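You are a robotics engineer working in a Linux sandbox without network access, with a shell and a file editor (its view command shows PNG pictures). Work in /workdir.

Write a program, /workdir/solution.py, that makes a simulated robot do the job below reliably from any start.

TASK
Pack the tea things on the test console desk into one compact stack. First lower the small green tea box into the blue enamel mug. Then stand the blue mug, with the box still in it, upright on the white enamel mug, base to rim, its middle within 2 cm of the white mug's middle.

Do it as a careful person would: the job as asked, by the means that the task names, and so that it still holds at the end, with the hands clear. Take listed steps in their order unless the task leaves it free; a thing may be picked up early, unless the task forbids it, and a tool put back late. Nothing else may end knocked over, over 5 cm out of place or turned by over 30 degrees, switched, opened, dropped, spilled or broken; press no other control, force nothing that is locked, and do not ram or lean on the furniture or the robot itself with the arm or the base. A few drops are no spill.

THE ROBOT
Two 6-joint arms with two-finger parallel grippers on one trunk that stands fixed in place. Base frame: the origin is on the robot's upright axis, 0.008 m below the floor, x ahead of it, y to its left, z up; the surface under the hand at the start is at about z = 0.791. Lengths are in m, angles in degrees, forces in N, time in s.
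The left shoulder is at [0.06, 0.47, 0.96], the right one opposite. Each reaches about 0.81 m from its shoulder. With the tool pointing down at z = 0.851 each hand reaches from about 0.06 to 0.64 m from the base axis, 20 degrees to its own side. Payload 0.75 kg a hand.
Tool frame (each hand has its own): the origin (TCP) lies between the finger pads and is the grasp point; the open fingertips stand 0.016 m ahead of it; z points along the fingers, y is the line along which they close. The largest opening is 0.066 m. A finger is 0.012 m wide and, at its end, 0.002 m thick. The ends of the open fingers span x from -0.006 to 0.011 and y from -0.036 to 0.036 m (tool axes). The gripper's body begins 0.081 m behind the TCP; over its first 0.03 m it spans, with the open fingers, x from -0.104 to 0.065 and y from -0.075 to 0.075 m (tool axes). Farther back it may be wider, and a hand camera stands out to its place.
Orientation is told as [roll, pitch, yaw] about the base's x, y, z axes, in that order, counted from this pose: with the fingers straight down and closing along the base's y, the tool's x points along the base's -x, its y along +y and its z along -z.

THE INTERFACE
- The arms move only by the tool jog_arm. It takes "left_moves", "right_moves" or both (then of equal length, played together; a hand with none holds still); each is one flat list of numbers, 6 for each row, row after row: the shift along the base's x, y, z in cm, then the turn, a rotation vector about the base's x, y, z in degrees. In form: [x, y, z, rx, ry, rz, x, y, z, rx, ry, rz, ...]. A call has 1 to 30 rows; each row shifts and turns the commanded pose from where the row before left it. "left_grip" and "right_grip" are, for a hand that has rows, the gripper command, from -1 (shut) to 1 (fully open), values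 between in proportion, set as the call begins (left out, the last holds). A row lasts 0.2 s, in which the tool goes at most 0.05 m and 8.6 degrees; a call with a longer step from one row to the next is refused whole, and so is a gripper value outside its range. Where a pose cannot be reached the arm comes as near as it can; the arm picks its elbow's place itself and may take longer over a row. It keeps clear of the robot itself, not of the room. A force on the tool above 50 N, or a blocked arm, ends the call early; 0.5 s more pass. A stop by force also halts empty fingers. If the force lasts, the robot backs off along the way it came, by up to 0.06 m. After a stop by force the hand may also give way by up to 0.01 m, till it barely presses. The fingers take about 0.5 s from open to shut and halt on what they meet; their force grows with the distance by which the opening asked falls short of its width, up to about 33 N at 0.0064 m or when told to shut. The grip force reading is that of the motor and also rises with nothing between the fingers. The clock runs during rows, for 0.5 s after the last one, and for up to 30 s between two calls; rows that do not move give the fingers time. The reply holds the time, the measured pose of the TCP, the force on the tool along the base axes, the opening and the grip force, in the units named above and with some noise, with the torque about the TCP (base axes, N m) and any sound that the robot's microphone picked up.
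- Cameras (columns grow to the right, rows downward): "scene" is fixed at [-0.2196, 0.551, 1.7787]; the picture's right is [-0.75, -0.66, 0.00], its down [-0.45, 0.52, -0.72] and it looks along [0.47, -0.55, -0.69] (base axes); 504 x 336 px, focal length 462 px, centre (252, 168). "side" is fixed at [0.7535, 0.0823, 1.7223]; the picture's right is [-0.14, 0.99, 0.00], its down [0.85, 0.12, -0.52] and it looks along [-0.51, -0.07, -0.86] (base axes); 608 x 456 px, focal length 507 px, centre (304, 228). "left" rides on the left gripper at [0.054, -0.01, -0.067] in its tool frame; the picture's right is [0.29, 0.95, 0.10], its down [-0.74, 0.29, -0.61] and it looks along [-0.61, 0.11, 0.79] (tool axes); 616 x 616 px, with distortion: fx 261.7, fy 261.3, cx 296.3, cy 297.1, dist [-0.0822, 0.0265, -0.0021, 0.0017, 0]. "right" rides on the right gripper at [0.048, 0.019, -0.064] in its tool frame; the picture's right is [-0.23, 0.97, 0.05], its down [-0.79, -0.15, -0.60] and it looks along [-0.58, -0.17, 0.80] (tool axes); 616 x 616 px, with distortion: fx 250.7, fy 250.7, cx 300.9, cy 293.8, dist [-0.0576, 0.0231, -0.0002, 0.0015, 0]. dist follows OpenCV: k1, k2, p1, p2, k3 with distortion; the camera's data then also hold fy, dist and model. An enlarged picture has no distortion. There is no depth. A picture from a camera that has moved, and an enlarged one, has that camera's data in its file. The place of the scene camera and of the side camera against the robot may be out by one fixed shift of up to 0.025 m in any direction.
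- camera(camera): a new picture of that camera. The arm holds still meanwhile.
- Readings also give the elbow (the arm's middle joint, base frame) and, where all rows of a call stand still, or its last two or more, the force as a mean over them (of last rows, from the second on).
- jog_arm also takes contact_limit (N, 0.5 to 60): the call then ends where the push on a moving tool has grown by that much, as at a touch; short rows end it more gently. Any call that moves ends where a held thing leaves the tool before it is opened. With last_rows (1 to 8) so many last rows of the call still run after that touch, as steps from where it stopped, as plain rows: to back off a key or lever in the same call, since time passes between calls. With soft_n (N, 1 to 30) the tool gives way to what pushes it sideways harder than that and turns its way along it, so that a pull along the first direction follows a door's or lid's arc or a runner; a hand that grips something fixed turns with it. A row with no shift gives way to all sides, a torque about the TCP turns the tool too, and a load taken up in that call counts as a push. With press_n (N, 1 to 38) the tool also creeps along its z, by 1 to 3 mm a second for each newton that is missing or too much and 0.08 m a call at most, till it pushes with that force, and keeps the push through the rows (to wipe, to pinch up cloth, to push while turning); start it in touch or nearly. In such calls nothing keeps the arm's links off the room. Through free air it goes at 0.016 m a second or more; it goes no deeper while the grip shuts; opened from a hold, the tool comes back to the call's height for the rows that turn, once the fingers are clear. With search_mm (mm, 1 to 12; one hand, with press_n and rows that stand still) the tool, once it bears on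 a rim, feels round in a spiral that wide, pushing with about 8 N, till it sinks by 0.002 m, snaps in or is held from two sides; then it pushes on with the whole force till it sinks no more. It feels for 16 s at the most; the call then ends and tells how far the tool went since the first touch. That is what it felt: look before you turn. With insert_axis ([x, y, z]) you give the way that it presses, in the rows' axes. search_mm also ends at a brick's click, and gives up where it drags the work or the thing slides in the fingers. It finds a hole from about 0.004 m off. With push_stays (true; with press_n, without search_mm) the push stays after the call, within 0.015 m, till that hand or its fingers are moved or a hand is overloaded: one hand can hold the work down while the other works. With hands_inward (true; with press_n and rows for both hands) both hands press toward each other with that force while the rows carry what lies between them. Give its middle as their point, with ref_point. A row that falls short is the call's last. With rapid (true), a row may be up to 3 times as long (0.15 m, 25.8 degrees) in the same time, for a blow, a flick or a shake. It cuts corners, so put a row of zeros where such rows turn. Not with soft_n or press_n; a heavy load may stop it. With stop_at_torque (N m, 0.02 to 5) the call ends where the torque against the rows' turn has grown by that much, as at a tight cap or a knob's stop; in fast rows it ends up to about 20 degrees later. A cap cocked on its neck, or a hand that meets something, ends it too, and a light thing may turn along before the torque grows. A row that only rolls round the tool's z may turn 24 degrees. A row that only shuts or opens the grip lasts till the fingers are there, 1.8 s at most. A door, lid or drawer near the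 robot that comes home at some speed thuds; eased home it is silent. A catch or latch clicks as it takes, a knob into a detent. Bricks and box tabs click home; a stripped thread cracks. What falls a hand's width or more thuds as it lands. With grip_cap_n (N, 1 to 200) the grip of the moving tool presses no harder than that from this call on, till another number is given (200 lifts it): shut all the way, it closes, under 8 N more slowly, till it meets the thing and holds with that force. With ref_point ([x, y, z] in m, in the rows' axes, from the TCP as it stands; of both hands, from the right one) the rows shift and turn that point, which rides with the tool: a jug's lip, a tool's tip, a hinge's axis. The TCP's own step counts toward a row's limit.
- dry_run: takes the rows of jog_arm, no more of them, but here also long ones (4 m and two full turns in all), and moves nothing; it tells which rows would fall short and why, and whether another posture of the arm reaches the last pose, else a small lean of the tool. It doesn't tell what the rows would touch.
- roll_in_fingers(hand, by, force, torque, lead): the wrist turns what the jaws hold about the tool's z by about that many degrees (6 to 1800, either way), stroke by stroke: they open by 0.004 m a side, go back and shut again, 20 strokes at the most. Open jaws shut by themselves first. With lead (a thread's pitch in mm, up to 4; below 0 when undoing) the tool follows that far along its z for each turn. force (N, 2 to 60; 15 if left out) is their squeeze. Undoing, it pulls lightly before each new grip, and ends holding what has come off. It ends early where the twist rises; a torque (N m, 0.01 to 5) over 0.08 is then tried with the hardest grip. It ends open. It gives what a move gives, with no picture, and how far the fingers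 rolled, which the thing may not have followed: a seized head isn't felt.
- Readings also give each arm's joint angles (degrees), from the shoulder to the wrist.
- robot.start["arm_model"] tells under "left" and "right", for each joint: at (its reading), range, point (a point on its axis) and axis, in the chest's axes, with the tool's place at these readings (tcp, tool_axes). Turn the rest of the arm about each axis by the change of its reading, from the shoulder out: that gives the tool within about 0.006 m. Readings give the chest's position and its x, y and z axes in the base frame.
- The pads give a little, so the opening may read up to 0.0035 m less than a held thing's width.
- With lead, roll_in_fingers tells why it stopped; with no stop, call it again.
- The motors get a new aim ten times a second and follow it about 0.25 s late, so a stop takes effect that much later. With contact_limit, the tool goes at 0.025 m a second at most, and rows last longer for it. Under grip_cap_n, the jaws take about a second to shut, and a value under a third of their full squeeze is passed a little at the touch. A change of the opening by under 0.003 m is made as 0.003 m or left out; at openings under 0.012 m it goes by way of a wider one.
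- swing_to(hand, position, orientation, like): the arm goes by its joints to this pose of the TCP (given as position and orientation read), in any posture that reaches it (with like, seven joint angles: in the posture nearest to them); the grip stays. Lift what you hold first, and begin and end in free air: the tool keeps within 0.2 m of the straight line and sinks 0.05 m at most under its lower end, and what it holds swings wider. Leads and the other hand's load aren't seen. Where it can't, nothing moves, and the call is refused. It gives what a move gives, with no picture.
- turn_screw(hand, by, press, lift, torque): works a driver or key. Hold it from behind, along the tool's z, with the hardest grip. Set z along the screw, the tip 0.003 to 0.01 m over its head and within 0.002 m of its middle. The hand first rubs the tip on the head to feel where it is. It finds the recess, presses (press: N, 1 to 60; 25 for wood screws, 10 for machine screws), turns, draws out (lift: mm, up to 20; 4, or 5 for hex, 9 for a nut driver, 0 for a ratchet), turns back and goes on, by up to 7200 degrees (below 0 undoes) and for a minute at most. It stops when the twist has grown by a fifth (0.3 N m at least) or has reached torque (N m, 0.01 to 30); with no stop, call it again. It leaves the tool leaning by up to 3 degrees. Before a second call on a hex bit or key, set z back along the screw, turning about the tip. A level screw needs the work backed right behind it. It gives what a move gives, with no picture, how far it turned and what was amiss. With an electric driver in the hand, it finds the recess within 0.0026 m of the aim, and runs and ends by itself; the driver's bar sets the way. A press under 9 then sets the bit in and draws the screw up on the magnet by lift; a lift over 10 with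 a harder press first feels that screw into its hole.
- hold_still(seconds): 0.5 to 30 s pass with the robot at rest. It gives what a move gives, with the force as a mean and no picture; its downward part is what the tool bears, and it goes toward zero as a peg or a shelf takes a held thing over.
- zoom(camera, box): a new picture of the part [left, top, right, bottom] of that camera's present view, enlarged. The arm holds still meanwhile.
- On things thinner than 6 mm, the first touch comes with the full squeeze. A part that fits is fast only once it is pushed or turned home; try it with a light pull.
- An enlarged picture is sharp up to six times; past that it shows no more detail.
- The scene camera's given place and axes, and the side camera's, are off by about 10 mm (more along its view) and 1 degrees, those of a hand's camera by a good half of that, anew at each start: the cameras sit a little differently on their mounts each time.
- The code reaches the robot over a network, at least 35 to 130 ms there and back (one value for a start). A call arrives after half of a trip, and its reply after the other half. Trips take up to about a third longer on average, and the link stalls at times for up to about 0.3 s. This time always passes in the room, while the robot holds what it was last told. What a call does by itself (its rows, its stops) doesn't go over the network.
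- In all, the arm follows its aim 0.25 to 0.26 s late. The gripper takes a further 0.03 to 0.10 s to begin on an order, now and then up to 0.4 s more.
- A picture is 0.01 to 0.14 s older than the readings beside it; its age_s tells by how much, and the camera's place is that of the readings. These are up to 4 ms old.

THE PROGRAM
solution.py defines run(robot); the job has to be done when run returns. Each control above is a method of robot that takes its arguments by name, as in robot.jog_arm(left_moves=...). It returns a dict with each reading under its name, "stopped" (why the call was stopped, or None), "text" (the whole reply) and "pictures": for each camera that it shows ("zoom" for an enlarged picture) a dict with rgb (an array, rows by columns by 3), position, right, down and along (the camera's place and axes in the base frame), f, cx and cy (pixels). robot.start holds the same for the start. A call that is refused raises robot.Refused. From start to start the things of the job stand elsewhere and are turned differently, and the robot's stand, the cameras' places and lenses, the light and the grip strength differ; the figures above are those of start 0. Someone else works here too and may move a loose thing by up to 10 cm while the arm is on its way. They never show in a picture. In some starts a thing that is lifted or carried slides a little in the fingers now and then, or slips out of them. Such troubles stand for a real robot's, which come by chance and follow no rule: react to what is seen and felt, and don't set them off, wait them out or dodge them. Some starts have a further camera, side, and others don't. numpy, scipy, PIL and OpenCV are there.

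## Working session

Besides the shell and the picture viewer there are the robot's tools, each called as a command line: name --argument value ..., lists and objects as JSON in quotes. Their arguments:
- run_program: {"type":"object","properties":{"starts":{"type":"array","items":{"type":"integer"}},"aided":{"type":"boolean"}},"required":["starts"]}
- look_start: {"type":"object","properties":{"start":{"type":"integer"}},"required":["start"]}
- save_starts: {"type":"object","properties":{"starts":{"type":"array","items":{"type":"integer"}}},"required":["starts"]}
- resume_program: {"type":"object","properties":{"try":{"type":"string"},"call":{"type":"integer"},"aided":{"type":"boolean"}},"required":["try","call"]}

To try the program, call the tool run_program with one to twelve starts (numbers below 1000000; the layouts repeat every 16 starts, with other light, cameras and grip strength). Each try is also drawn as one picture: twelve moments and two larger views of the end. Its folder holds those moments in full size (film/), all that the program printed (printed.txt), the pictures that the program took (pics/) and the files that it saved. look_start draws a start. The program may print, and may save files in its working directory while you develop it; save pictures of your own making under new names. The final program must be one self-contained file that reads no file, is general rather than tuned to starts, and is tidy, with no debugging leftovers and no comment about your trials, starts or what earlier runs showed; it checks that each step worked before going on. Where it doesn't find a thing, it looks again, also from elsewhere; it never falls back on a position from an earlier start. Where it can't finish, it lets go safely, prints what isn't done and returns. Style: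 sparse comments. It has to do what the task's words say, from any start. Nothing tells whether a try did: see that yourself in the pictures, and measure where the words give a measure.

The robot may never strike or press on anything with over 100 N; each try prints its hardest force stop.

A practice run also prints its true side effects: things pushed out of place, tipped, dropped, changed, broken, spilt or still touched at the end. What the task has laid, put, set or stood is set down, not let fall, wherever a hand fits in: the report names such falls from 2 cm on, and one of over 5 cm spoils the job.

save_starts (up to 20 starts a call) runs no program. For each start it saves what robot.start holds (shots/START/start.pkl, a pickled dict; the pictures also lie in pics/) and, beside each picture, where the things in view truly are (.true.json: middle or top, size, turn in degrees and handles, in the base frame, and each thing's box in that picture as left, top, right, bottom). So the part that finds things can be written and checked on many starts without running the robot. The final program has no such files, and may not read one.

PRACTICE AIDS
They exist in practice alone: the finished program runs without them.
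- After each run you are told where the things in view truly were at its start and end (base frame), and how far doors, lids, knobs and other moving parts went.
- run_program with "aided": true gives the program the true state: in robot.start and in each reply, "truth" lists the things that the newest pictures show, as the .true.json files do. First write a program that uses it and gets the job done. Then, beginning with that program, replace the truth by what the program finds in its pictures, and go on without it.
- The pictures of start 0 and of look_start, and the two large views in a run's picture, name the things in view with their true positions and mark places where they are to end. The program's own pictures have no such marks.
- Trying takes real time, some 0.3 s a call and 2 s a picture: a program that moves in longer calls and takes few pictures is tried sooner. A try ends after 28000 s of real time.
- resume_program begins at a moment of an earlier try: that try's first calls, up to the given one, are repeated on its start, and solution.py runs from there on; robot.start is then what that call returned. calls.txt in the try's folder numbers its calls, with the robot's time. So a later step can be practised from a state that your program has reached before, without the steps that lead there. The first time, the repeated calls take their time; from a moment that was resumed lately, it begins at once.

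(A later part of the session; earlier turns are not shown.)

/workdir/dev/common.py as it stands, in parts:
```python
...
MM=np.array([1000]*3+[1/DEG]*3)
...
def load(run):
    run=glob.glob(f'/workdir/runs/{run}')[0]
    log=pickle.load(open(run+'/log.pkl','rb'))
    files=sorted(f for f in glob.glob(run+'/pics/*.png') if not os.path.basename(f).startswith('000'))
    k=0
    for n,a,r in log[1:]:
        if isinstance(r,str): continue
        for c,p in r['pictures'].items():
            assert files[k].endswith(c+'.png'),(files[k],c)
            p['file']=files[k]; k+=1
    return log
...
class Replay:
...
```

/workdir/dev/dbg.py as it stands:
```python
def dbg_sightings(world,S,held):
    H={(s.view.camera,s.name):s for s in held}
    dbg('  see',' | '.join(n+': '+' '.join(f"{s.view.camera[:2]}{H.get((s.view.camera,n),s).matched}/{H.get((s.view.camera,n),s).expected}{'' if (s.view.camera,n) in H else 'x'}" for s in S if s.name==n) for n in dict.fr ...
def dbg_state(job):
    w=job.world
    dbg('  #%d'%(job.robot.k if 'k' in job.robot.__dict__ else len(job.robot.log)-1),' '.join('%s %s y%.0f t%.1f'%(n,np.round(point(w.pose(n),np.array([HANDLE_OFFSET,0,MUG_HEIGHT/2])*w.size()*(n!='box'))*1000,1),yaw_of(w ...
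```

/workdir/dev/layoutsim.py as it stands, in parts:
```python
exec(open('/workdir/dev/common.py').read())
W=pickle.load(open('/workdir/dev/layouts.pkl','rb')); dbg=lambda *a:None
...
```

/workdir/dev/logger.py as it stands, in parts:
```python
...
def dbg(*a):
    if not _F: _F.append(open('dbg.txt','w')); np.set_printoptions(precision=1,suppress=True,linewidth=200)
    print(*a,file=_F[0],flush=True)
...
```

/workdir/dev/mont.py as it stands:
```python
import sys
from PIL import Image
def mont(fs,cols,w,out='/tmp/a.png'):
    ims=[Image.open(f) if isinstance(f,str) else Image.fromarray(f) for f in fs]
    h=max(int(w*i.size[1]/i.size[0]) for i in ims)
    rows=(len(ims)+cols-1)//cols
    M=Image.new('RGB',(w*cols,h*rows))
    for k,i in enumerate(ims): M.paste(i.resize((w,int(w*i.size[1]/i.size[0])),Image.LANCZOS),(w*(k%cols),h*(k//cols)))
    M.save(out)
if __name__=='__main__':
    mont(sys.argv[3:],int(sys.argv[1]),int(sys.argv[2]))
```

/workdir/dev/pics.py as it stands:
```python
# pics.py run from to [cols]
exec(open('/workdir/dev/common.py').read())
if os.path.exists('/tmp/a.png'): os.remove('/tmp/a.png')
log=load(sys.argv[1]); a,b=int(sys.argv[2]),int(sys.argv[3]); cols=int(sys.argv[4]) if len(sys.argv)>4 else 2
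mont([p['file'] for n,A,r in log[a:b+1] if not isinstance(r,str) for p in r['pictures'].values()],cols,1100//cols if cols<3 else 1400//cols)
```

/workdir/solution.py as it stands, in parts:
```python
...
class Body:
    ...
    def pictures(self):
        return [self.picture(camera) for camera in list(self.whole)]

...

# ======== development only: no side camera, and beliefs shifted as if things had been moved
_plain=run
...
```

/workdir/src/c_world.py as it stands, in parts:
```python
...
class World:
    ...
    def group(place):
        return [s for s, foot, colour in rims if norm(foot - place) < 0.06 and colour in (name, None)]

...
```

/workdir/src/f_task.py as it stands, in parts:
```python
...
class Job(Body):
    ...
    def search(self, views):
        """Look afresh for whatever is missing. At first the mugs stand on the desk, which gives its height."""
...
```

```bash
cd /workdir && cut -c1-170 runs/014_start34/dbg.txt | grep -v '^route' | awk '/SHIFT \(.move., .blue/{f=1} f' | grep -v '^  see' | head -75; echo ==== 35;  cut -c1-170 runs/014_start35/dbg.txt | tail -32
```

```text
SHIFT ('move', 'blue', 'blue') [91.9  2.3  0.   0.   0.   0.6]
plan blue right False 28 2.6
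  #107 blue [359.6  44.5 736.9] y-53 t0.6 box [348.4  56.8 747.1] y-156 t0.7 white [ 270.3 -205.8  737.3] y18 t0.0 s0.899
LOST ['box', 'blue']
  #110 white [ 270.3 -205.8  737.3] y18 t0.0 s0.899
SETBACK the blue mug is not where it was expected
  #120 white [ 270.3 -205.7  737.3] y18 t0.0 s0.899
handle blue 0.64 -0.16
  #131 blue [267.   42.4 738.4] y-54 t0.3 box [256.6  52.9 747.2] y24 t0.1 white [ 269.9 -206.1  737.2] y18 t0.0 s0.900
relay 14.512679038516684 6.931964839238383 [ 57.8 -90.7  -1.1   0.3   0.2  -0. ]
plan blue left False 45 2.2
  #137 blue [267.   42.4 738.4] y-54 t0.3 box [256.6  52.9 747.2] y24 t0.1 white [ 269.9 -206.1  737.2] y18 t0.0 s0.900
  #140 blue [266.8  43.2 737.8] y-54 t0.3 box [257.1  53.2 747. ] y22 t1.7 white [ 269.7 -206.3  737.1] y18 t0.0 s0.901
pick err [25.6 11.  63.2  0.4 -0.2  0. ]
  #146 blue [266.8  43.7 737.5] y-54 t0.3 box [257.1  53.6 746.8] y22 t1.7 white [ 269.7 -206.4  737.1] y18 t0.0 s0.901
pick err [12.   5.1 31.5  0.4  0.1 -0.1]
  #152 blue [267.3  41.2 736.9] y-54 t0.3 box [257.5  51.3 746.3] y22 t1.7 white [ 269.7 -206.3  736.5] y18 t0.0 s0.900
pick err [-0.9  2.9 -1.3  0.  -0.2  0.4]
pick end [-0.2 -0.3  0.1  0.1  0.2  0.1]
width 0.0057 0.0045 33.1
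SHIFT ('sits_well', 'blue', 'white') [90.3 -1.5  0.   0.   0.  33.1]
  #159 blue [280.4  50.7 768.9] y-55 t3.9 box [271.2  60.3 779.2] y21 t2.4 white [ 355.2 -201.   736.4] y51 t0.0 s0.900
held [ 1.2 -4.7  2.2  3.5 -0.5 -1.6] [ 0.3 -0.9  0.2] 0.005
RETRY the blue mug can't be set down with this hold
  #163 blue [280.6  51.1 768.7] y-54 t4.1 box [271.2  60.6 779. ] y22 t2.6 white [ 355.1 -201.   736.4] y51 t0.0 s0.900
held [ 1.2 -5.1  2.2  3.1 -0.6 -2.3] [ 0.5 -0.4  0.1] 0.005
RETRY the blue mug can't be set down with this hold
  #167 blue [280.2  51.  768.6] y-56 t4.1 box [271.1  60.8 778.9] y20 t2.6 white [ 355.1 -201.   736.4] y51 t0.0 s0.900
held [ 1.1 -5.2  2.2  4.2 -0.7 -1.3] [ 0.5 -1.4  0. ] 0.005
RETRY the blue mug can't be set down with this hold
  #171 blue [280.2  51.1 768.6] y-56 t4.1 box [271.1  61.  778.8] y20 t2.7 white [ 355.1 -201.   736.4] y51 t0.0 s0.900
held [ 1.1 -5.3  2.2  4.1 -0.7 -1.5] [ 0.5 -1.3  0. ] 0.005
RETRY the blue mug can't be set down with this hold
  #179 blue [356.3   2.9 781. ] y-24 t0.3 box [342.9   6.8 790.5] y52 t1.2 white [ 355.  -201.   736.4] y51 t0.0 s0.900
place err [-1.3  0.8 44.8  0.1  0.3  0.1] 0.005
  #183 blue [358.2   1.6 751.5] y-22 t0.4 box [344.6   5.1 760.8] y54 t1.8 white [ 355.  -201.   736.3] y51 t0.0 s0.900
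final err [ 0.8 -1.2 15.1 -0.3 -0.3  2.1] -1
  #187 blue [360.3  -1.9 748.2] y-24 t3.1 box [346.5   2.4 756.9] y52 t4.5 white [ 355.  -201.   736.4] y51 t0.0 s0.900
final err [ 4.1 -5.7 11.1 -2.5 -1.9 -0.1] -1
  #191 blue [360.3  -0.5 741.9] y-25 t4.1 box [346.5   4.3 750.5] y51 t5.4 white [ 355.  -201.   736.4] y51 t0.0 s0.899
final err [ 4.5 -4.6  4.8 -3.4 -2.3 -1.3] -1
  #195 blue [360.3  -8.9 745.7] y-31 t12.7 box [346.3  -2.  752.1] y45 t14.1 white [ 355.1 -201.   736.4] y51 t0.0 s0.899
final err [  9.2 -16.1   7.3  -9.2  -8.7  -7.4] -1
RETRY the blue mug does not go down into its place
  #206 blue [398.3  64.1 761.1] y-26 t16.4 box [387.9  67.3 774. ] y52 t15.0 white [ 355.1 -200.9  736.6] y51 t0.0 s0.899
place err [-25.   12.   30.1   4.8  15.7  -1.2] 0.0042
  #214 blue [414.5  56.  750.8] y-20 t0.5 box [400.8  59.  760.3] y56 t1.2 white [ 355.2 -200.9  736.7] y51 t0.0 s0.899
final err [ 0.1 -0.5 14.3 -0.1  0.4  3.7] -1
  #218 blue [415.8  54.6 736.4] y-25 t0.4 box [402.4  58.8 745.7] y51 t1.9 white [ 355.2 -200.8  736.7] y51 t0.0 s0.899
final err [ 2.5 -0.6 -0.4 -0.  -0.4 -1.3] -1
  #225 blue [415.1  53.2 736.3] y-31 t0.7 box [405.   57.2 746.3] y44 t1.5 white [ 354.5 -200.6  736.7] y51 t0.0 s0.898
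plan blue right False 27 2.0
  #227 blue [415.1  53.2 736.3] y-31 t0.7 box [405.   57.2 746.3] y44 t1.5 white [ 354.5 -200.6  736.7] y51 t0.0 s0.898
  #230 blue [415.   53.8 736.1] y-31 t0.6 box [406.2  57.9 745.6] y44 t1.0 white [ 355.  -200.4  736.5] y51 t0.0 s0.898
pick err [ -9.2 -14.1  57.8  -0.2   0.2   0.2]
  #238 blue [414.7  53.9 736. ] y-31 t0.7 box [406.   58.  745.3] y44 t1.0 white [ 355.1 -200.4  736.3] y51 t0.0 s0.898
pick err [-4.6 -7.  31.4 -0.3  0.2  0.1]
  #242 blue [416.2  52.6 736. ] y-31 t0.6 box [407.5  56.8 745.3] y44 t0.9 white [ 355.1 -200.3  736.3] y51 t0.0 s0.898
pick err [-1.3  0.8 -0.6 -0.3  0.1 -0.3]
pick end [-0.9 -1.2 -3.4 -0.3  0.2  0.1]
width 0.0042 0.0037 32.7
  #253 blue [408.4  41.1 774.6] y-29 t0.2 box [399.6  45.1 784. ] y46 t1.1 white [ 355.2 -200.3  736.2] y51 t0.0 s0.898
held [ 1.3  3.6 -3.2 -1.7  0.4 -1.4] [ 3.   3.3 -2.8] 0.0042
LOST ['white']
  #257 blue [ 360.8 -200.7  863.6] y49 t1.6 box [ 355.  -208.3  873. ] y124 t2.3 s0.898
RETRY the blue mug or the white mug is not where it was expected
  #261 blue [ 360.4 -200.3  862.8] y51 t1.9 box [ 354.8 -208.   872.4] y126 t2.4 s0.898
held [ 2.4  4.1 -2.8 -2.8  1.2 -0.9] [ 2.3  3.3 -2.5] 0.0042
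handle white 0.67 0.04
  #267 blue [ 360.5 -200.4  863. ] y51 t1.8 box [ 354.9 -208.1  872.5] y126 t2.5 white [ 269.4 -205.8  736.9] y18 t0.2 s0.898
  #272 blue [ 268.7 -200.9  868.8] y28 t1.6 box [ 260.5 -206.4  877.9] y104 t2.1 white [ 269.7 -206.3  737.7] y18 t0.3 s0.898
place err [ 1.   3.7 59.   1.2 -0.9 -1.5] 0.0042
  #279 blue [ 267.4 -203.4  836.2] y30 t0.2 box [ 259.5 -208.9  845.5] y106 t1.1 white [ 269.8 -206.3  737.7] y18 t0.3 s0.898
place err [-0.9  0.  26.7 -0.1  0.3  0.1] 0.0042
  #284 blue [ 267.8 -203.6  821.2] y31 t0.3 box [ 259.9 -209.2  830.5] y106 t1.3 white [ 269.7 -206.3  737.7] y18 t0.3 s0.898
==== 35
  #139 blue [311.1  15.2 734.6] y-59 t4.6 box [305.5  29.6 744.4] y74 t2.0 white [ 286.4 -132.   733.3] y-153 t0.0 s0.897
pick err [-5.4 -9.3 62.  -0.5 -0.9 -0.3]
  see blue: sc46/49x ri82/91 le88/117
  #145 blue [311.8  15.5 734.7] y-59 t3.9 box [305.6  30.1 744.8] y74 t1.9 white [ 286.6 -131.9  733.4] y-153 t0.0 s0.897
pick err [-3.2 -4.4 34.   0.8 -0.8  0. ]
  see blue: sc26/30 ri48/67 le84/113
  #153 blue [312.8  15.3 734.6] y-59 t3.1 box [307.1  29.8 744.9] y74 t1.9 white [ 286.7 -132.   733.6] y-153 t0.0 s0.897
pick err [ 1.2  0.8  0.4  0.7 -1.1  0.9]
pick end [-0.2 -0.5  0.2 -0.1  0.2  0. ]
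width 0.0031 0.0028 28.2
SHIFT ('sits_well', 'blue', 'white') [-15.5  -5.1   0.    0.    0.   19. ]
  see blue: sc33/38 ri39/57 le87/99
  #161 blue [315.4  10.9 771.9] y-57 t3.7 box [309.3  25.3 781.7] y76 t0.2 white [ 274.1 -141.   733.9] y-134 t0.0 s0.897
held [ 2.3 -2.3  2.2  0.8  1.  -1.8] [-0.6 -1.   1.9] 0.0028
route right 1 [ 5. 44. 62. 64. 60. 70. 88. 96. 94. 83. 64. 46. 40.]
  see blue: sc48/50 ri45/62 le93/108 | white: sc57/58x ri0/28x le88/90x
  see white: sc57/58 ri7/38x le86/87
  #165 blue [ 274.1 -141.4  859.9] y-136 t1.6 box [ 287.1 -132.9  869.8] y-2 t2.1 white [ 288.6 -136.3  734. ] y-134 t0.8 s0.897
place err [-14.3  -6.8  54.2  -0.9  -0.7  -2. ] 0.0028
  see blue: sc27/29 ri40/59 le93/108 | white: sc38/42 ri19/19 le52/55
  #173 blue [ 288.8 -135.8  832.3] y-137 t1.0 box [ 302.1 -127.7  842.1] y-3 t2.8 white [ 289.1 -136.4  733.7] y-133 t0.6 s0.896
place err [ 0.2 -1.  26.8 -0.4 -0.1 -3.7] 0.0028
  see blue: sc23/27 ri35/59x le93/106
  #180 blue [ 290.  -134.9  817.6] y-134 t0.3 box [ 302.7 -126.1  827.6] y-0 t3.4 white [ 289.1 -136.3  733.8] y-133 t0.6 s0.896
final err [ 0.9  0.9 12.2  0.3 -0.3 -0.2] -1
  see blue: sc0/13x ri41/60 le76/86
  #184 blue [ 288.8 -135.6  804.9] y-134 t1.0 box [ 301.8 -126.9  814.6] y-1 t3.2 white [ 289.1 -136.3  733.4] y-133 t0.6 s0.896
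final err [-0.6 -0.3 -0.4 -0.2  0.5 -1. ] -1
route right 1 [ 15.  37.  63.  93. 123. 151. 177. 197. 212. 220. 221. 215. 201.]
  see blue: sc96/111 ri99/125 le74/84 | box: sc53/64 ri46/58 le36/36
  #192 blue [ 290.2 -136.   803. ] y-126 t0.2 box [ 300.6 -121.9  813.1] y9 t3.1 white [ 289.2 -136.5  733.3] y-133 t0.6 s0.896
real 331 cpu 21
```

```bash
cd /workdir && cut -c1-150 runs/014_start32/dbg.txt | grep -v '^route' | awk '/STOPPED/{f=1} f' | grep -v '^SETBACK stopped' | grep -v -e '^place err' -e '^final err' | awk '/^  see/{s=$0;next} /^  #/{l=$0;next} {if(l!=""){print s; print l; l=""} print}' | sed 's/ white \[.*//' | head -120; echo ==== 35;  cut -c1-170 runs/014_start35/dbg.txt | grep -B14 -A6 STOPPED
```

```text
STOPPED stopped in row 5 (left hand): the held thing left the tool; the commanded pose is now the measured one
  see box: sc0/0x ri114/114 le114/114
  #76 blue [302.6 166.1 828. ] y-36 t0.0 box [598.5 144.  815.1] y-147 t90.1
relay 39.42424837874363 43.78207477560449 [-91.1 -42.3  13.7 -95.6  26.2  53.5]
plan box left False 39 16.2
  see box: sc47/57 ri84/84 le114/114
  #85 blue [303.4 165.9 828.4] y-36 t0.0 box [596.2 143.8 815.9] y-143 t90.1
pick err [-16.9 -15.7  73.6  -0.2  -1.4  -0.3]
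  see box: sc50/57 ri73/73 le115/115
  #93 blue [303.3 165.9 828.5] y-36 t0.0 box [595.9 143.8 816. ] y-144 t90.2
pick err [-10.2  -5.3  32.7   0.1   0.1   0.2]
  see box: sc53/61 ri15/15x le101/101
  #101 blue [303.1 165.9 828.8] y-36 t0.0 box [596.  144.1 816.4] y-148 t90.1
pick err [ 0.3 -1.8 -0.5  0.1 -0.1 -0.3]
pick end [-0.8  0.   0.7 -0.   0.1  0.1]
width 0.0493 0.0376 5.6
SETBACK the grasp missed the tea box
relay 38.39700777141029 42.67862192157985 [-88.1 -42.1  13.2 -95.6  26.3  53.6]
plan box left False 39 16.2
  see box: sc0/61x ri33/84x le62/97x
  #116 blue [303.1 165.9 828.8] y-36 t0.0 box [596.  144.1 816.4] y-148 t90.1
LOST ['box']
  see box: sc0/61x ri33/84x le62/97x
  #119 blue [303.1 165.9 828.8] y-36 t0.0
SETBACK the tea box is not where it was expected
  see box: sc30/30 ri114/114 le114/114
  #129 blue [303.2 165.6 829.4] y-36 t0.0 box [552.9 107.8 816.3] y-130 t90.1
relay 34.878816369866755 28.09839110611255 [-183.6  -28.7   -0.1    8.7    9.9  -29.9]
plan box right False 49 3.3
  see box: sc0/0x ri115/115 le107/111
  #138 blue [303.3 165.5 830.5] y-36 t0.0 box [552.6 107.6 817.6] y-154 t90.1
pick err [-19.  -19.1  53.1  -0.9   0.7   0.2]
  see box: sc0/0x ri114/115 le98/99
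  #146 blue [303.2 165.5 830.8] y-36 t0.0 box [552.7 107.5 817.8] y-172 t90.1
pick err [-9.9 -9.6 27.9  0.1  0.5 -0.2]
  see box: sc0/0x ri105/105 le92/92
  #154 blue [303.2 165.6 830.8] y-36 t0.0 box [552.6 107.4 817.9] y171 t90.0
pick err [-0.1  1.1  1.8  0.   0.1  0.2]
pick end [ 0.6 -0.4 -0.4 -0.1 -0.2 -0.1]
width 0.0414 0.0375 7.9
  see box: sc0/0x ri77/77 le93/93
  #162 blue [303.1 165.7 830.8] y-36 t0.0 box [540.9  91.7 855. ] y55 t89.6
held [ -1.    6.6  -0.5 -13.4   0.2  -6.4] [-1.   0.5  1. ] 0.0414
LOST ['blue']
  see blue: sc0/106x ri0/8x
  #167 box [290.1 173.8 952.9] y-141 t1.1
RETRY the tea box or the blue mug is not where it was expected
  see box: sc88/92 ri76/76
  #170 box [290. 174. 953.] y-141 t1.1
held [ -1.3   6.5  -0.3 -13.4   0.2  -6.6] [-1.1  0.6  1.4] 0.0414
handle blue 0.04 -0.0
  see blue: sc77/97 ri87/107 le100/129 | box: sc26/27 ri20/21 le56/62
  #203 blue [289.7 108.  827.7] y-42 t0.1 box [280.6 118.3 837.2] y-161 t0.8
SHIFT ('move', 'blue', 'blue') [ -3.3  12.2   0.    0.    0.  -15.2]
plan blue left False 45 2.0
  see box: sc0/0x ri45/46 le51/54
  #209 blue [283.3 115.7 824.8] y-57 t0.2 box [275.9 128.6 833.5] y-161 t1.3
pick err [-28.8  14.4  66.6   1.5   0.1   0.2]
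  see blue: sc0/0x ri92/121 le76/90
  #217 blue [283.3 115.6 824.1] y-57 t0.3 box [276.  128.4 832.7] y-161 t1.3
pick err [-13.5  -1.4  35.1  -0.7   0.4  -0.2]
  see blue: sc0/4x ri81/100 le56/68
  #223 blue [283.6 115.3 823.6] y-57 t0.3 box [276.4 128.1 832.3] y-161 t1.1
pick err [-0.9  1.  -0.5 -0.2 -0.3 -0.1]
pick end [-0.  -0.5 -0.1  0.1 -0.   0.1]
width 0.0065 0.0045 33.1
SHIFT ('sits_well', 'blue', 'white') [ 63.7 -67.5   0.    0.    0.   -2.1]
LOST ['blue']
  see blue: sc0/0x ri23/88x le24/67x
  #230 blue [266.2 108.8 869.6] y-57 t1.6 box [258.9 121.8 877.9] y-161 t2.2
STOPPED stopped in row 5 (left hand): the held thing left the tool; the commanded pose is now the measured one
handle blue 0.45 -0.14
  see box: sc57/66 ri40/42 le62/70
  #249 blue [266.9 177.3 824.6] y-27 t1.1 box [257.2 185.1 834.4] y15 t0.1
plan blue right False 45 3.6
  see blue: sc88/99 ri86/104 le91/125 | box: sc57/68 ri50/56 le57/61
  #255 blue [267.  177.8 824.5] y-27 t1.3 box [257.6 185.7 833.3] y15 t0.9
pick err [-30.1 -16.   57.5  -1.1   1.4  -0. ]
  see blue: sc75/85 ri75/90 le88/119
  #260 blue [267.1 177.7 824.1] y-27 t1.5 box [257.7 185.6 832.8] y15 t1.0
pick err [-12.9  -6.2  31.6  -0.1   0.7   0.1]
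  see blue: sc65/74 ri58/73 le68/103
  #268 blue [267.  177.9 824. ] y-27 t1.5 box [257.7 185.8 832.7] y15 t1.1
pick err [ 0.5  0.8  1.2  0.1 -0.3  0.3]
pick end [-0.3  0.4 -0.   0.2 -0.   0.1]
width 0.0076 0.0045 32.6
  see blue: sc68/82 ri50/68 le75/98
  #276 blue [253.5 169.3 858.6] y-22 t5.7 box [243.3 176.9 866.5] y19 t5.3
held [ 0.8 -5.4  4.  -0.2 -0.7 -6.2] [-2.2 -3.8  0.6] 0.0065
STOPPED stopped in row 4 (right hand): the held thing left the tool; the commanded pose is now the measured one
handle blue 0.44 -0.13
  see box: sc50/66 ri42/43 le58/60
  #292 blue [284.4 110.  823.6] y-33 t1.0 box [275.1 113.7 832.8] y29 t0.1
plan blue right False 28 3.8
  see blue: sc76/97 ri97/102 le83/114 | box: sc22/32x ri64/73 le52/62
  #298 blue [283.7 110.3 823.4] y-33 t0.8 box [275.1 113.7 832.4] y29 t1.1
pick err [-15.9  -1.6  86.3   2.1  -1.8  -0.3]
  see blue: sc77/92 ri82/98 le83/113
  #306 blue [283.2 110.5 823.2] y-33 t0.7 box [274.7 113.9 832.3] y29 t1.1
pick err [-6.6 -2.3 32.1 -0.1 -0.1 -0. ]
  see blue: sc77/93 ri79/98 le73/107
  #314 blue [283.5 111.8 823. ] y-33 t0.6 box [275.  115.2 832.2] y29 t1.0
pick err [ 2.5  2.  21.3  2.2 -0.8  0.2]
pick end [ 2.6  2.  18.8  1.8 -0.5 -0.2]
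SETBACK the fingers did not get round the blue mug
plan blue right False 27 3.9
  see blue: sc64/91 ri78/96x le80/104 | box: sc34/35 ri46/66x le47/47
  #332 blue [271.8 109.3 823. ] y-39 t1.0 box [258.2 125.1 831.6] y9 t1.9
pick err [ 2.7 -2.5 47.3 -1.3 -1.1  6. ]
  see blue: sc65/84 ri67/78 le84/123
  #340 blue [272.1 110.2 823.1] y-37 t0.8 box [258.2 125.3 831.7] y9 t1.9
pick err [-13.5  -0.7  29.5   0.    0.5  -1.7]
  see blue: sc68/80 ri62/76 le85/106
  #348 blue [271.9 110.7 822.8] y-36 t0.7 box [257.9 125.4 831.4] y9 t1.8
pick err [-1.3 -0.1  3.2  0.5  0.2 -0.9]
pick end [ 0.1 -0.3 -1.1  0.   0.   0. ]
width 0.005 0.0038 32.5
  see blue: sc64/78 ri60/73 le88/109
  #358 blue [263.8 105.  855. ] y-34 t4.0 box [249.  119.6 862.3] y11 t4.7
held [-0.5 -3.5  3.6  0.9 -1.9 -3.1] [-1.3 -0.6  1.4] 0.0043
==== 35
SHIFT ('move', 'blue', 'blue') [21.5 21.6  0.   0.   0.  30.7]
plan blue right False 18 2.7
route right 1 [267. 271. 265. 251. 230. 204. 173. 139. 104.  70.  56.  58.  42.  28.]
  see 
  #104 blue [339.4  42.5 732.1] y-35 t0.5 box [327.7  49.9 740.5] y-79 t0.4 white [ 286.  -132.   732.5] y-153 t0.0 s0.899
  see blue: sc0/100x ri22/83x le25/81x | box: sc0/44x ri0/54x le0/54x
  see blue: sc89/94 ri81/88 le77/77 | box: sc0/42x ri28/75x le0/60x
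LOST ['box']
  #107 blue [317.8  19.5 732.7] y-42 t0.6 white [ 286.6 -131.4  733.2] y-153 t0.0 s0.897
pick err [25.9  7.7 57.  -0.5  0.2  7.1]
  see blue: sc90/97x ri59/94x le96/116x
  see blue: sc92/97 ri76/93 le103/116
  #115 blue [311.1  14.9 735. ] y-59 t5.3 white [ 286.6 -131.4  733.4] y-153 t0.0 s0.897
pick err [ 9.1 -9.9 35.9 -3.2  3.5 16.4]
STOPPED stopped in row 4 (right hand): the force on the tool passed its limit at 63 N (the readings are from after the stop); the commanded pose is now the measured one
SETBACK stopped in row 4 (right hand): the force on the tool passed its limit at 63 N (the readings are from after the stop); the commanded pose is now the measured one
route right 1 [ 31.  40.  55.  55.  58.  67.  96. 124. 151. 174. 194. 208. 215. 215.]
  see box: sc46/46 ri49/57 le42/46
  #133 blue [310.8  14.4 734.8] y-59 t5.2 box [309.3  27.8 743.9] y74 t0.1 white [ 286.5 -131.8  733.4] y-153 t0.0 s0.897
plan blue right False 13 3.5
route right 1 [221. 226. 223. 213. 197. 175. 150. 122.  93.  88.  85.  62.  42.  29.]
```

```bash
cd /workdir && for f in runs/0{08,09,10,12,13}_*/dbg.txt; do awk -v f=$(basename $(dirname $f)) '/^  see/{ if(p){l1=prev; l2=$0; getline; if($0 !~ /^handle/ && $0 !~ /^  see/ && l1 !~ /fingers/){print f, substr(l1,6,90), "=>", substr(l2,6,70), substr($0,1,16)}; p=0} else {p=1; prev=$0}; next} {p=0}' $f; done; python3 dev/pics.py 014_start32 221 230 3
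```

```text
008_start8  box: sc0/13x ri22/24x le58/99x si13/19x =>  box: sc0/13x ri23/25x le58/99x si15/24x LOST ['box']
008_start8  blue: sc0/111x ri0/127x le0/122x si0/130x | box: sc0/73x ri0/47x le0/68x si0/61x =>  blue: sc0/111x ri0/127x le0/122x si0/127x | box: sc0/73x ri0/47x le0/ LOST ['blue', 'b
009_start15  box: sc0/11x ri15/15x le60/102x si18/18x =>  box: sc0/11x ri17/17x le60/102x si22/23x LOST ['box']
009_start15  blue: sc99/124 ri95/112 le66/77 si92/108 | box: sc47/54 ri40/48x le17/20x si39/46x =>  box: sc48/55 ri40/46 le18/23x si37/44   #151 blue [297
012_start18  box: sc31/31 ri64/73x le31/82x si63/95 =>  box: sc35/35 ri64/73 le94/94x si72/98x LOST ['box']
012_start18  box: sc17/89x ri16/99x le0/96x si46/95x =>  box: sc25/91x ri58/90x le44/99x si58/103x LOST ['box']
012_start18  box: sc21/85x ri76/101x le37/102x si55/102x =>  box: sc27/95x ri53/91x le38/102x si55/102x LOST ['box']
012_start18  box: sc19/79x ri44/100x le41/93x si44/90x =>  box: sc20/78x ri58/102x le51/103x si44/89x LOST ['box']
012_start18  box: sc20/81x ri60/94x le51/100x si45/91x =>  box: sc20/79x ri71/101x le37/100x si45/88x LOST ['box']
012_start18  box: sc22/88x ri48/96x le89/102x si43/89x =>  box: sc21/84x ri42/75x le89/102x si43/90x LOST ['box']
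012_start18  box: sc22/89x ri51/101x le43/98x si50/102x =>  box: sc0/90x ri50/102x le42/98x si50/102x LOST ['box']
012_start18  box: sc23/86x ri45/96x le37/94x si49/102x =>  box: sc22/85x ri23/88x le39/94x si49/102x LOST ['box']
012_start18  box: sc15/77x ri58/99x le31/85x si57/85x =>  box: sc23/89x ri53/89x le43/96x si53/85x LOST ['box']
012_start18  box: sc22/91x ri46/82x le31/86x si47/93x =>  box: sc21/91x ri57/97x le31/85x si46/85x LOST ['box']
012_start18  box: sc23/92x ri44/89x le30/85x si48/86x =>  box: sc22/91x ri36/82x le31/87x si50/87x LOST ['box']
012_start19  box: sc0/11x ri86/89 le40/44 si84/90 | blue: sc0/134x ri0/119x le0/38x si0/112x =>  blue: sc0/128x ri0/119x le0/35x si0/110x LOST ['blue']
012_start30  box: sc0/89x ri16/61x le36/116x si38/109x =>  box: sc31/82x ri31/53x le64/115x si63/110x LOST ['box']
013_start17  box: sc89/100 ri97/98 le104/114 si47/48 | blue: sc0/119x ri0/130x le0/68x si25/109x =>  blue: sc0/119x ri24/143x le24/60x si34/94x LOST ['blue']
013_start23  box: sc0/110x ri0/103x le0/114x si0/109x =>  box: sc0/110x ri0/103x le0/114x si0/109x LOST ['box']
```

View /tmp/a.png

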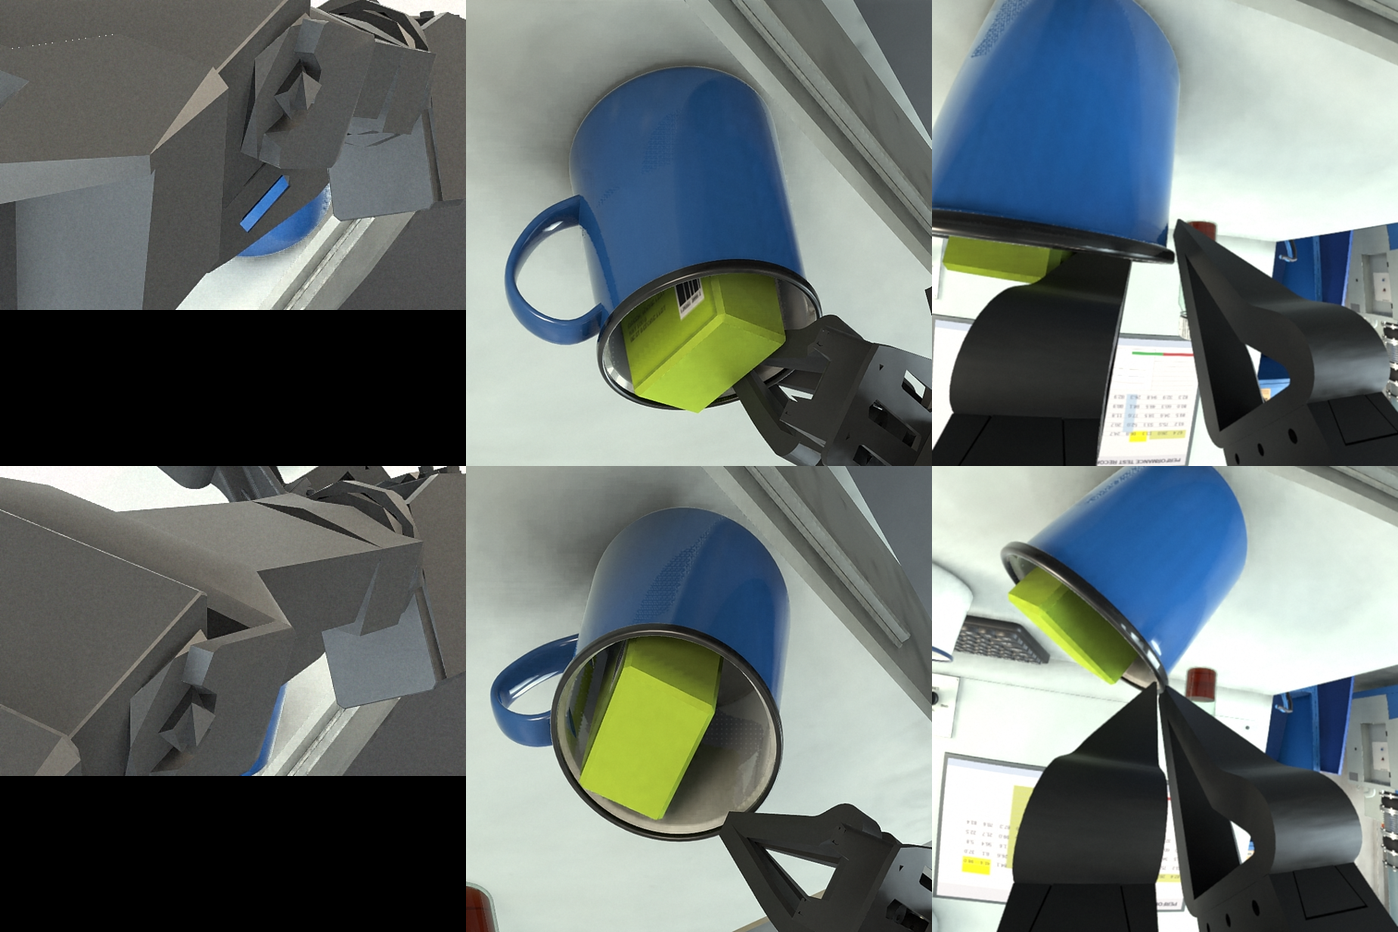

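```bash
cd /workdir && cat > /tmp/st.py <<'EOF'
import glob,re,collections
rows=[]
for f in sorted(glob.glob('/workdir/runs/0[01][0-9]_*/dbg.txt')):
    if int(f.split('/')[-2][:3])<7: continue
    cur=None
    for l in open(f):
        if l.startswith('plan '):
            cur=dict(run=f.split('/')[-2].replace('_start','/'),plan=l.strip(),ev=[],w=None,held=None); rows.append(cur)
        elif cur is None: continue
        elif l.startswith('width'): cur['w']=l.split()[1:3]
        elif l.startswith('held') and not cur['held']: cur['held']=l.strip()[5:]
        elif l.startswith('STOPPED') and 'left the tool' in l: cur['ev'].append('SLIP')
        elif l.startswith('LOST') and cur['w'] and not cur['held']: cur['ev'].append('lost')
out=[]
for r in rows:
    if r['w'] and 'blue' in r['plan']: out.append((r['plan'][10:40],r['run'],r['w'][0],re.sub(r'\s+',' ',str(r['held']))[:75],' '.join(r['ev'])))
def pitch(o):
    m=re.search(r'(?:False|True) (\d+)',o[0]); return int(m.group(1)) if m else -1
for o in sorted(out,key=pitch): print(*o)
EOF
python3 /tmp/st.py
```

```text
2.4 right 30 007/1 0.0059 None 
1.7 right 20 007/10 0.0046 [-1.6 -0.2 -1.6 -2. 1.5 2. ] 0.0046 
0.2 right 10 007/13 0.0036 [ 0.7 -0.7 -0.2 -0.6 0.8 0. ] 0.0036 
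1.1 right 10 007/3 0.0039 [ 0.3 1.5 -2.1 -0.3 1.3 3.9] 0.0039 
1.2 right 10 007/5 0.0032 [ 2.2 3. 1.8 -2. -0.1 -2.7] 0.0029 
1.7 right 30 007/7 0.0061 [-13.9 -13.6 19.9 8. 1.6 5.3] 0.0043 SLIP
0.7 right 20 007/7 0.0051 [-1.2 -4. 0.8 2.3 0.4 -0.1] 0.005 
0.4 left blue 35 6.5 008/0 0.0573 [ 0.5 0.1 -0.1 0.4 -0.3 0.2] [-0.2 -0.6 0.2] 0.0573 
2.3 right white 27 1.5 008/0 0.0035 [-0.1 4.2 -1.6 0.4 -1. 3.2] [ 2.4 1.3 -2.3] 0.0035 
1.6 left blue 42 1.5 008/1 0.0394 [ 0.5 -0.1 0.3 5.5 -0.7 6.6] [-0.5 -0.3 0.6] 0.0394 
6.4 right white 45 2.1 008/1 0.0068 [ 0.4 6.7 4.9 -4.5 -1.3 2. ] [0.5 0.1 0.6] 0.0059 
.2 left blue 14 0.0 008/11 0.0369 None SLIP
.2 left blue 14 0.0 008/11 0.0369 [-0.2 -0.4 -0.2 0.1 -0. 0.2] [ 0.2 -0.4 -0.2] 0.0369 
1.9 right white 18 1.3 008/11 0.0042 [ 4.7 16.1 19.2 -9.7 -1.4 4. ] [ 0. 0.3 13.3] 0.0053 
1.6 right white 18 1.1 008/11 0.0042 [ 2.4 3.8 1. -0.5 -0. 5.2] [ 1.7 -0.1 0.2] 0.0038 
.9 left blue 0 0.0 008/4 0.0369 [-1.9 0.2 -1.3 0.2 -0.4 0.1] [ 1.8 0.3 -1.3] 0.0369 
5.5 right white 36 1.9 008/4 0.0059 [ 1.3 5. 2.6 0.7 -0. 6.2] [ 2.6 -3.2 0.7] 0.0053 
5.1 left blue 0 7.2 008/8 0.0555 [-0.6 -0.5 -0.2 0.3 -0.1 -9.8] [-0.5 -0.4 -0.1] 0.0555 
4.6 right blue 35 6.6 008/9 0.0568 [ 0.9 -0.1 0. -0.3 -0.4 -0.1] [ 0.2 -0.9 0.5] 0.0568 
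3.4 right white 27 1.5 008/9 0.0046 [0.7 3.2 2.8 1.4 1.1 7.4] [ 7. -0.9 1.3] 0.0046 
.4 left blue 35 0.2 009/12 0.0326 [ 0.6 0.4 -0.7 0. 0.1 0.2] [-0.9 0.4 -0.3] 0.0326 
1.9 right white 9 1.6 009/12 0.0032 [ 2.5 2.3 2.2 -1.4 -0.1 -0.6] [-0.6 2.9 1.8] 0.0029 
1.3 left blue 22 1.8 009/13 0.033 [-0.4 -0.9 0.1 4.5 -0. -1.1] [0.3 0.3 0.2] 0.033 
2.0 right white 18 1.6 009/13 0.0036 [-0.1 1.1 -0.3 -1.1 0.2 -5.6] [-1. 3.7 0.1] 0.0034 
.2 left blue 29 3.5 009/14 0.0381 [-1. 1.5 -0.7 -6.5 -0.8 1.1] [-0.8 0.7 -0.1] 0.038 
1.7 right white 18 1.2 009/14 0.0043 [ 0.8 1.3 -0.4 -0.1 0.1 -0. ] [ 0.2 1.4 -0.2] 0.0043 
.1 left blue 0 0.0 009/15 0.0324 [ 0.6 0.1 -0.6 -0.1 0.1 0.2] [ 0.5 -0.1 -0.6] 0.0324 
1.8 left white 9 1.7 009/15 0.0029 [ 2.4 -1.8 1.2 1. -0.2 2.3] [2.8 3. 1.2] 0.0029 
.8 left blue 7 0.0 009/6 0.033 [0.3 0.6 0.2 0.1 0.4 0.1] [-0.2 0.6 0.3] 0.033 
5.1 right white 18 2.8 009/6 0.0035 [-0.6 -8.3 15.4 6.3 2.3 1.3] [ 0.8 0. 11. ] 0.0034 
4.7 right white 18 2.6 009/6 0.0034 [ 0. -0. -0.5 0.5 0.2 -2.7] [-2.1 0.6 -0.2] 0.0034 
6.9 left blue 0 8.1 009/8 0.0553 [-0.6 -0.2 -0.2 0.3 -0.1 -9.6] [-0.1 -0.6 -0.2] 0.0553 
5.6 right white 27 2.2 009/8 0.0046 [-0.1 2.5 0.7 0.1 -0.3 3. ] [ 2.1 0.5 -0.2] 0.0046 
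.3 left blue 6 1.4 010/100 0.0375 [-2.6 -1.7 -2.4 5.3 -0.5 0.2] [ 2.4 0.2 -2.3] 0.0375 
5.5 right white 36 2.0 010/100 0.0056 [ 0.9 4.8 2.4 -0.4 0.2 4.4] [ 2.3 -2.4 0.5] 0.0055 
.4 right blue 28 0.3 010/101 0.0335 [-0.7 0.2 0.3 -0.1 -0.1 0.5] [0.4 0.3 0.6] 0.0335 
2.8 right white 18 2.0 010/101 0.004 [-0.5 1.6 0.9 1. -0. 3.2] [3.3 0.6 0.7] 0.004 
.6 left blue 7 0.0 010/102 0.0328 [ 5.6 0.1 18.9 -0. 0.2 0.7] [ 3.1 0. 19.4] 0.0328 
.1 left blue 14 0.0 010/102 0.0331 [ 0.4 -0.3 -0.1 0.4 0. -0.1] [-0.4 -0.2 -0.2] 0.0331 
7.4 right white 27 4.4 010/102 0.005 [-1.8 1.8 0.7 0.7 -0.6 -3.3] [ 0.7 -1.3 0.9] 0.0047 
.2 left blue 0 0.0 010/103 0.0371 [ 0.8 0.4 -1.4 0.1 0.2 0.2] [ 0.7 -0.4 -1.4] 0.0371 
5.6 right white 45 1.6 010/103 0.0058 [ 0.7 7.4 3.9 -7.1 -3.2 -0.1] [-3.2 4.5 -0.3] 0.0049 
0.2 left blue 15 1.5 010/104 0.0348 [-0.5 -1.1 -0.4 5.7 0.2 -0.5] [-0.7 -0.6 -0.3] 0.0348 
5.1 right white 27 2.0 010/104 0.0046 [ 0.4 2.2 -0.8 -3.2 -0. -3.9] [-3.4 2.4 -1.2] 0.0046 
3.7 right blue 35 7.2 010/105 0.057 [-0.8 0.1 -0.2 -0.4 0.2 -0.1] [-0. 0.7 -0.6] 0.057 
3.4 right white 27 1.5 010/105 0.0056 [ 0.4 4.1 1.6 -5.6 -1. -5.6] [-5.5 2.9 -0.1] 0.0052 
0.1 left blue 14 5.1 010/106 0.0502 [-0.3 0.8 -0.2 -0.4 -0. -0.4] [-0.6 0.3 -0.1] 0.0502 
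5.6 right white 27 2.6 010/106 0.0036 [ 2.3 3.9 1.7 -0.6 -0.1 3.3] [1.2 0.9 1.4] 0.0034 
.1 left blue 14 0.0 010/107 0.0365 [ 1.1 0. 0.6 -0.4 0.4 -0.2] [-0.8 -0.1 0.9] 0.0365 
1.9 right white 18 1.5 010/107 0.0034 [ 1.8 4.5 1.2 -3.6 -0.8 -4.4] [-4. 5. 0.2] 0.0034 
.8 left blue 35 0.2 010/108 0.0326 [ 1. -0. 0. 0.5 0.4 -0.1] [-0.7 0.1 0.6] 0.0326 
2.0 right white 9 1.6 010/108 0.0026 [ 2. -1.8 -0. 0.7 -0.5 0.8] [ 2. 2.6 -0.1] 0.0026 
2.3 left blue 28 5.1 010/109 0.0508 [-0.6 0. -0. 0.1 -0. 0.1] [ 0.1 -0.5 -0.3] 0.0508 
1.9 right white 18 1.5 010/109 0.0035 [ 1.1 -3.3 0.9 0.9 -0.4 -2.8] [-0.9 1.1 0.1] 0.0035 SLIP
3.3 right white 18 1.7 010/109 0.0041 [ 0.7 1.3 1.4 -0.9 0.6 0.8] [-0.4 -0.5 0.8] 0.0038 
.4 left blue 29 3.5 010/110 0.0435 [-1.7 2.5 8.5 -7.7 -1.4 4. ] [3.4 0.7 8.3] 0.0387 
2.2 right white 18 1.4 010/110 0.003 [ 3.1 3.3 1.7 -2.7 -0.1 -2.9] [-1.6 5. 1.4] 0.0027 
.2 left blue 7 0.0 010/111 0.0325 [ 0.6 -0. -1.5 -0.4 0.3 -0.2] [-0.4 -0.1 -1.6] 0.0325 
1.7 left white 9 1.4 010/111 0.0023 [ 2.4 -2.9 1.4 1.4 -0.4 -0.1] [1.5 2.6 0.9] 0.0021 
0.2 left blue 28 7.4 011/16 0.057 [22.2 -1.4 32.6 -1.1 0.1 -1.1] [ 1.9 -4.2 39.2] 0.0123 SLIP
3.8 left blue 35 7.2 011/16 0.057 None SLIP lost lost lost lost lost lost
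2.0 left blue 35 7.6 011/16 0.057 [-1. 0.4 -0.2 -0.3 -0.4 -0.5] [-0.1 0.5 0.7] 0.057 
2.5 right white 27 1.7 011/16 0.0034 [ 1.8 4.9 0.5 -3.1 -0.6 -2.1] [ 0.1 5.2 -0. ] 0.0032 
2.2 right white 27 1.4 011/16 0.0035 [ 2.1 5. 1.1 0.1 -0.6 5.3] [2.1 0.2 0.3] 0.0034 
.0 left blue 21 0.1 011/18 0.0324 [-0.1 0.5 -0.3 0.2 0.3 -0.2] [-0.1 -0.6 -0.3] 0.0324 
5.9 right white 9 4.7 011/18 0.0037 [ 0.4 1.7 1.2 -0.4 -0.1 1.1] [-0.8 0.9 0.9] 0.0037 
6.6 left blue 42 8.1 011/21 0.0569 [-0.3 -1.6 0.2 6.5 0.1 0.5] [-0.8 0.4 -0. ] 0.0569 
3.3 left desk 9 1.4 011/21 0.0032 [-0.1 3.7 1.6 -2.3 0.8 -0.2] [-0.2 -1.4 0. ] 0.0032 
1.5 right white 18 1.2 011/21 0.0043 [-0.8 3.5 1. -1.3 -1.2 2.2] [-0.4 -1.5 -0.6] 0.004 
.4 left blue 21 5.0 011/26 0.0499 [ 0.7 0.1 -0.2 0.2 -0.2 0.2] [-0.3 -0.7 -0.5] 0.0499 
4.7 right white 27 2.0 011/26 0.0035 [ 1. 2.4 0.5 0.8 -0.5 2. ] [1.6 1.4 0.8] 0.0035 
.5 left blue 14 0.0 012/18 0.0324 [-1.4 0.8 -0.7 0.4 0.2 -0. ] [ 1.2 0.9 -1.1] 0.0324 
0.7 left blue 35 5.1 012/18 0.0511 None SLIP
0.7 left blue 35 5.1 012/18 0.0513 [ 3.6 -0.2 -0.7 1. 0.5 -0.5] [0.3 2.4 2.5] 0.0511 SLIP
5.0 left blue 35 15.1 012/18 0.0596 None lost lost lost lost lost lost lost lost lost lost lost SLIP
.8 left blue 14 0.0 012/19 0.0324 [ 0.7 0.1 0.5 -0.2 0.3 -0.2] [-0.4 0. 0.6] 0.0324 
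8.4 left blue 43 4.1 012/19 0.0374 [ 0. 4.4 -0.1 -11.2 -0.2 -6.8] [-0.2 -0.6 0.3] 0.0373 
.3 left blue 0 0.0 012/23 0.0366 [-0.7 0.4 -0.3 0.1 -0.1 0.1] [-0.7 -0.4 -0.3] 0.0366 
.3 left blue 29 3.6 012/30 0.0376 [ 0.1 1.7 -0.2 -6. -0.8 1.4] [ 0.4 0.3 -0.2] 0.0375 
3.4 left blue 43 3.6 012/30 0.0375 [ 1.7 1.8 -0.5 -5.9 0.6 -1. ] [-0.6 -0.3 -1.5] 0.0374 
2.1 right white 18 1.6 012/30 0.0037 [ 1.8 2.9 2.4 -0.1 0.2 4. ] [ 2.2 -0.4 1.9] 0.0037 
right False 13 3.5 014/35 0.0031 [ 2.3 -2.3 2.2 0.8 1. -1.8] [-0.6 -1. 1.9] 0.0028 
right False 18 2.3 013/22 0.0036 [-0.9 -2.7 -1. 0.4 -0.4 2.8] [ 0.8 1.2 -1.5] 0.0034 
right False 27 1.3 013/17 0.0043 [1.4 1.7 0.3 2.3 0.6 5.4] [ 3.6 -1.8 0.6] 0.0042 
right False 27 3.9 014/32 0.005 [-0.5 -3.5 3.6 0.9 -1.9 -3.1] [-1.3 -0.6 1.4] 0.0043 
right False 27 2.0 014/34 0.0042 [ 1.3 3.6 -3.2 -1.7 0.4 -1.4] [ 3. 3.3 -2.8] 0.0042 
right False 36 1.5 013/20 0.0058 [ 1.2 4.9 3.3 -3.7 -0.6 -0.1] [0.1 1.8 1.3] 0.0052 
right False 36 5.6 014/24 0.0052 [ 0.8 -4.2 2.1 4.8 -0.2 1.5] [-1.9 1.3 0.3] 0.0048 
right False 44 1.4 014/33 0.0062 [ 1.1 4.5 1.1 -2.5 -0.6 1.5] [-0. 1.5 -0.4] 0.0059 
right False 45 1.6 013/23 0.0051 [ 0.9 5.9 1.8 -7.5 -1.2 -2. ] [-2.8 4.8 -0.8] 0.0048 
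left False 45 2.0 014/32 0.0065 None lost SLIP
right False 45 3.6 014/32 0.0076 [ 0.8 -5.4 4. -0.2 -0.7 -6.2] [-2.2 -3.8 0.6] 0.0065 SLIP
left False 45 2.2 014/34 0.0057 [ 1.2 -4.7 2.2 3.5 -0.5 -1.6] [ 0.3 -0.9 0.2] 0.005 
```

```bash
cd /workdir && mkdir -p dev/sets && cat > dev/harvest2.py <<'EOF'
# dumps the world and the whole pictures at every pictures() call after the first survey
exec(open('/workdir/dev/common.py').read())
import copy,io
def one(run_):
    out=f'/workdir/dev/sets/{run_}.pkl'
    if os.path.exists(out): return run_,'have'
    R=Replay(run_)
    ks=[i for i,e in enumerate(R.log) if e[0]=='camera' and e[1]['camera']=='scene']
    if not ks or ks[-1]<20: return run_,'none'
    R.log=R.log[:ks[-1]+5]
    G={}; src=open(f'/workdir/runs/{run_}/solution.py').read()
    exec(src[:src.rindex('# ======== development only')],G)
    G['dbg']=lambda *a:None; G['MM']=MM; sets=[]
    if not hasattr(G['Job'],'pictures'): return run_,'old'
    old=G['Job'].pictures
    def new(s):
        k=R.k; v=old(s)
        if s.world.panel is not None:
            es=R.log[k+1:R.k+1]; T={}
            for e in es:
                t=e[2].get('truth') or []
                for x in (t['things'] if isinstance(t,dict) else t): T[(x['name'],tuple(np.round(x['centre'],2)))]=x
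            sets.append(dict(run=run_,k=k,world=copy.deepcopy({a:b for a,b in s.world.__dict__.items() if a!='arms'}),pics={c:p for e in es for c,p in e[2]['pictures'].items()},truth=list(T.values())))
        return v
    G['Job'].pictures=new
    try:
        with contextlib.redirect_stdout(io.StringIO()): G['run'](R)
    except (R.End,RuntimeError) as e: pass
    pickle.dump(sets,open(out,'wb')); return run_,len(sets),len(ks)
from multiprocessing import Pool
runs=sorted(os.path.basename(f) for a in sys.argv[1:] for f in glob.glob('/workdir/runs/'+a))
with Pool(2) as p: print([r for r in p.map(one,runs,1) if r[1] not in('none','have')])
EOF
time OMP_NUM_THREADS=1 python3 dev/harvest2.py '01[1-4]_*'
```

```text
[('011_start16', 14, 15), ('011_start18', 3, 4), ('011_start21', 7, 8), ('011_start26', 23, 24), ('012_start18', 10, 11), ('012_start19', 29, 30), ('012_start23', 4, 5), ('012_start30', 16, 17), ('013_start17', 2, 3), ('013_start20', 2, 3), ('013_start22', 1, 2), ('013_start23', 8, 9), ('013_start25', 5, 6), ('013_start27', 4, 5), ('014_start24', 6, 9), ('014_start28', 15, 16), ('014_start29', 16, 17), ('014_start31', 19, 20), ('014_start32', 11, 12), ('014_start33', 16, 17), ('014_start34', 8, 9), ('014_start35', 2, 3)]
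real	7m55.442s
user	15m28.155s
sys	0m3.920s
```

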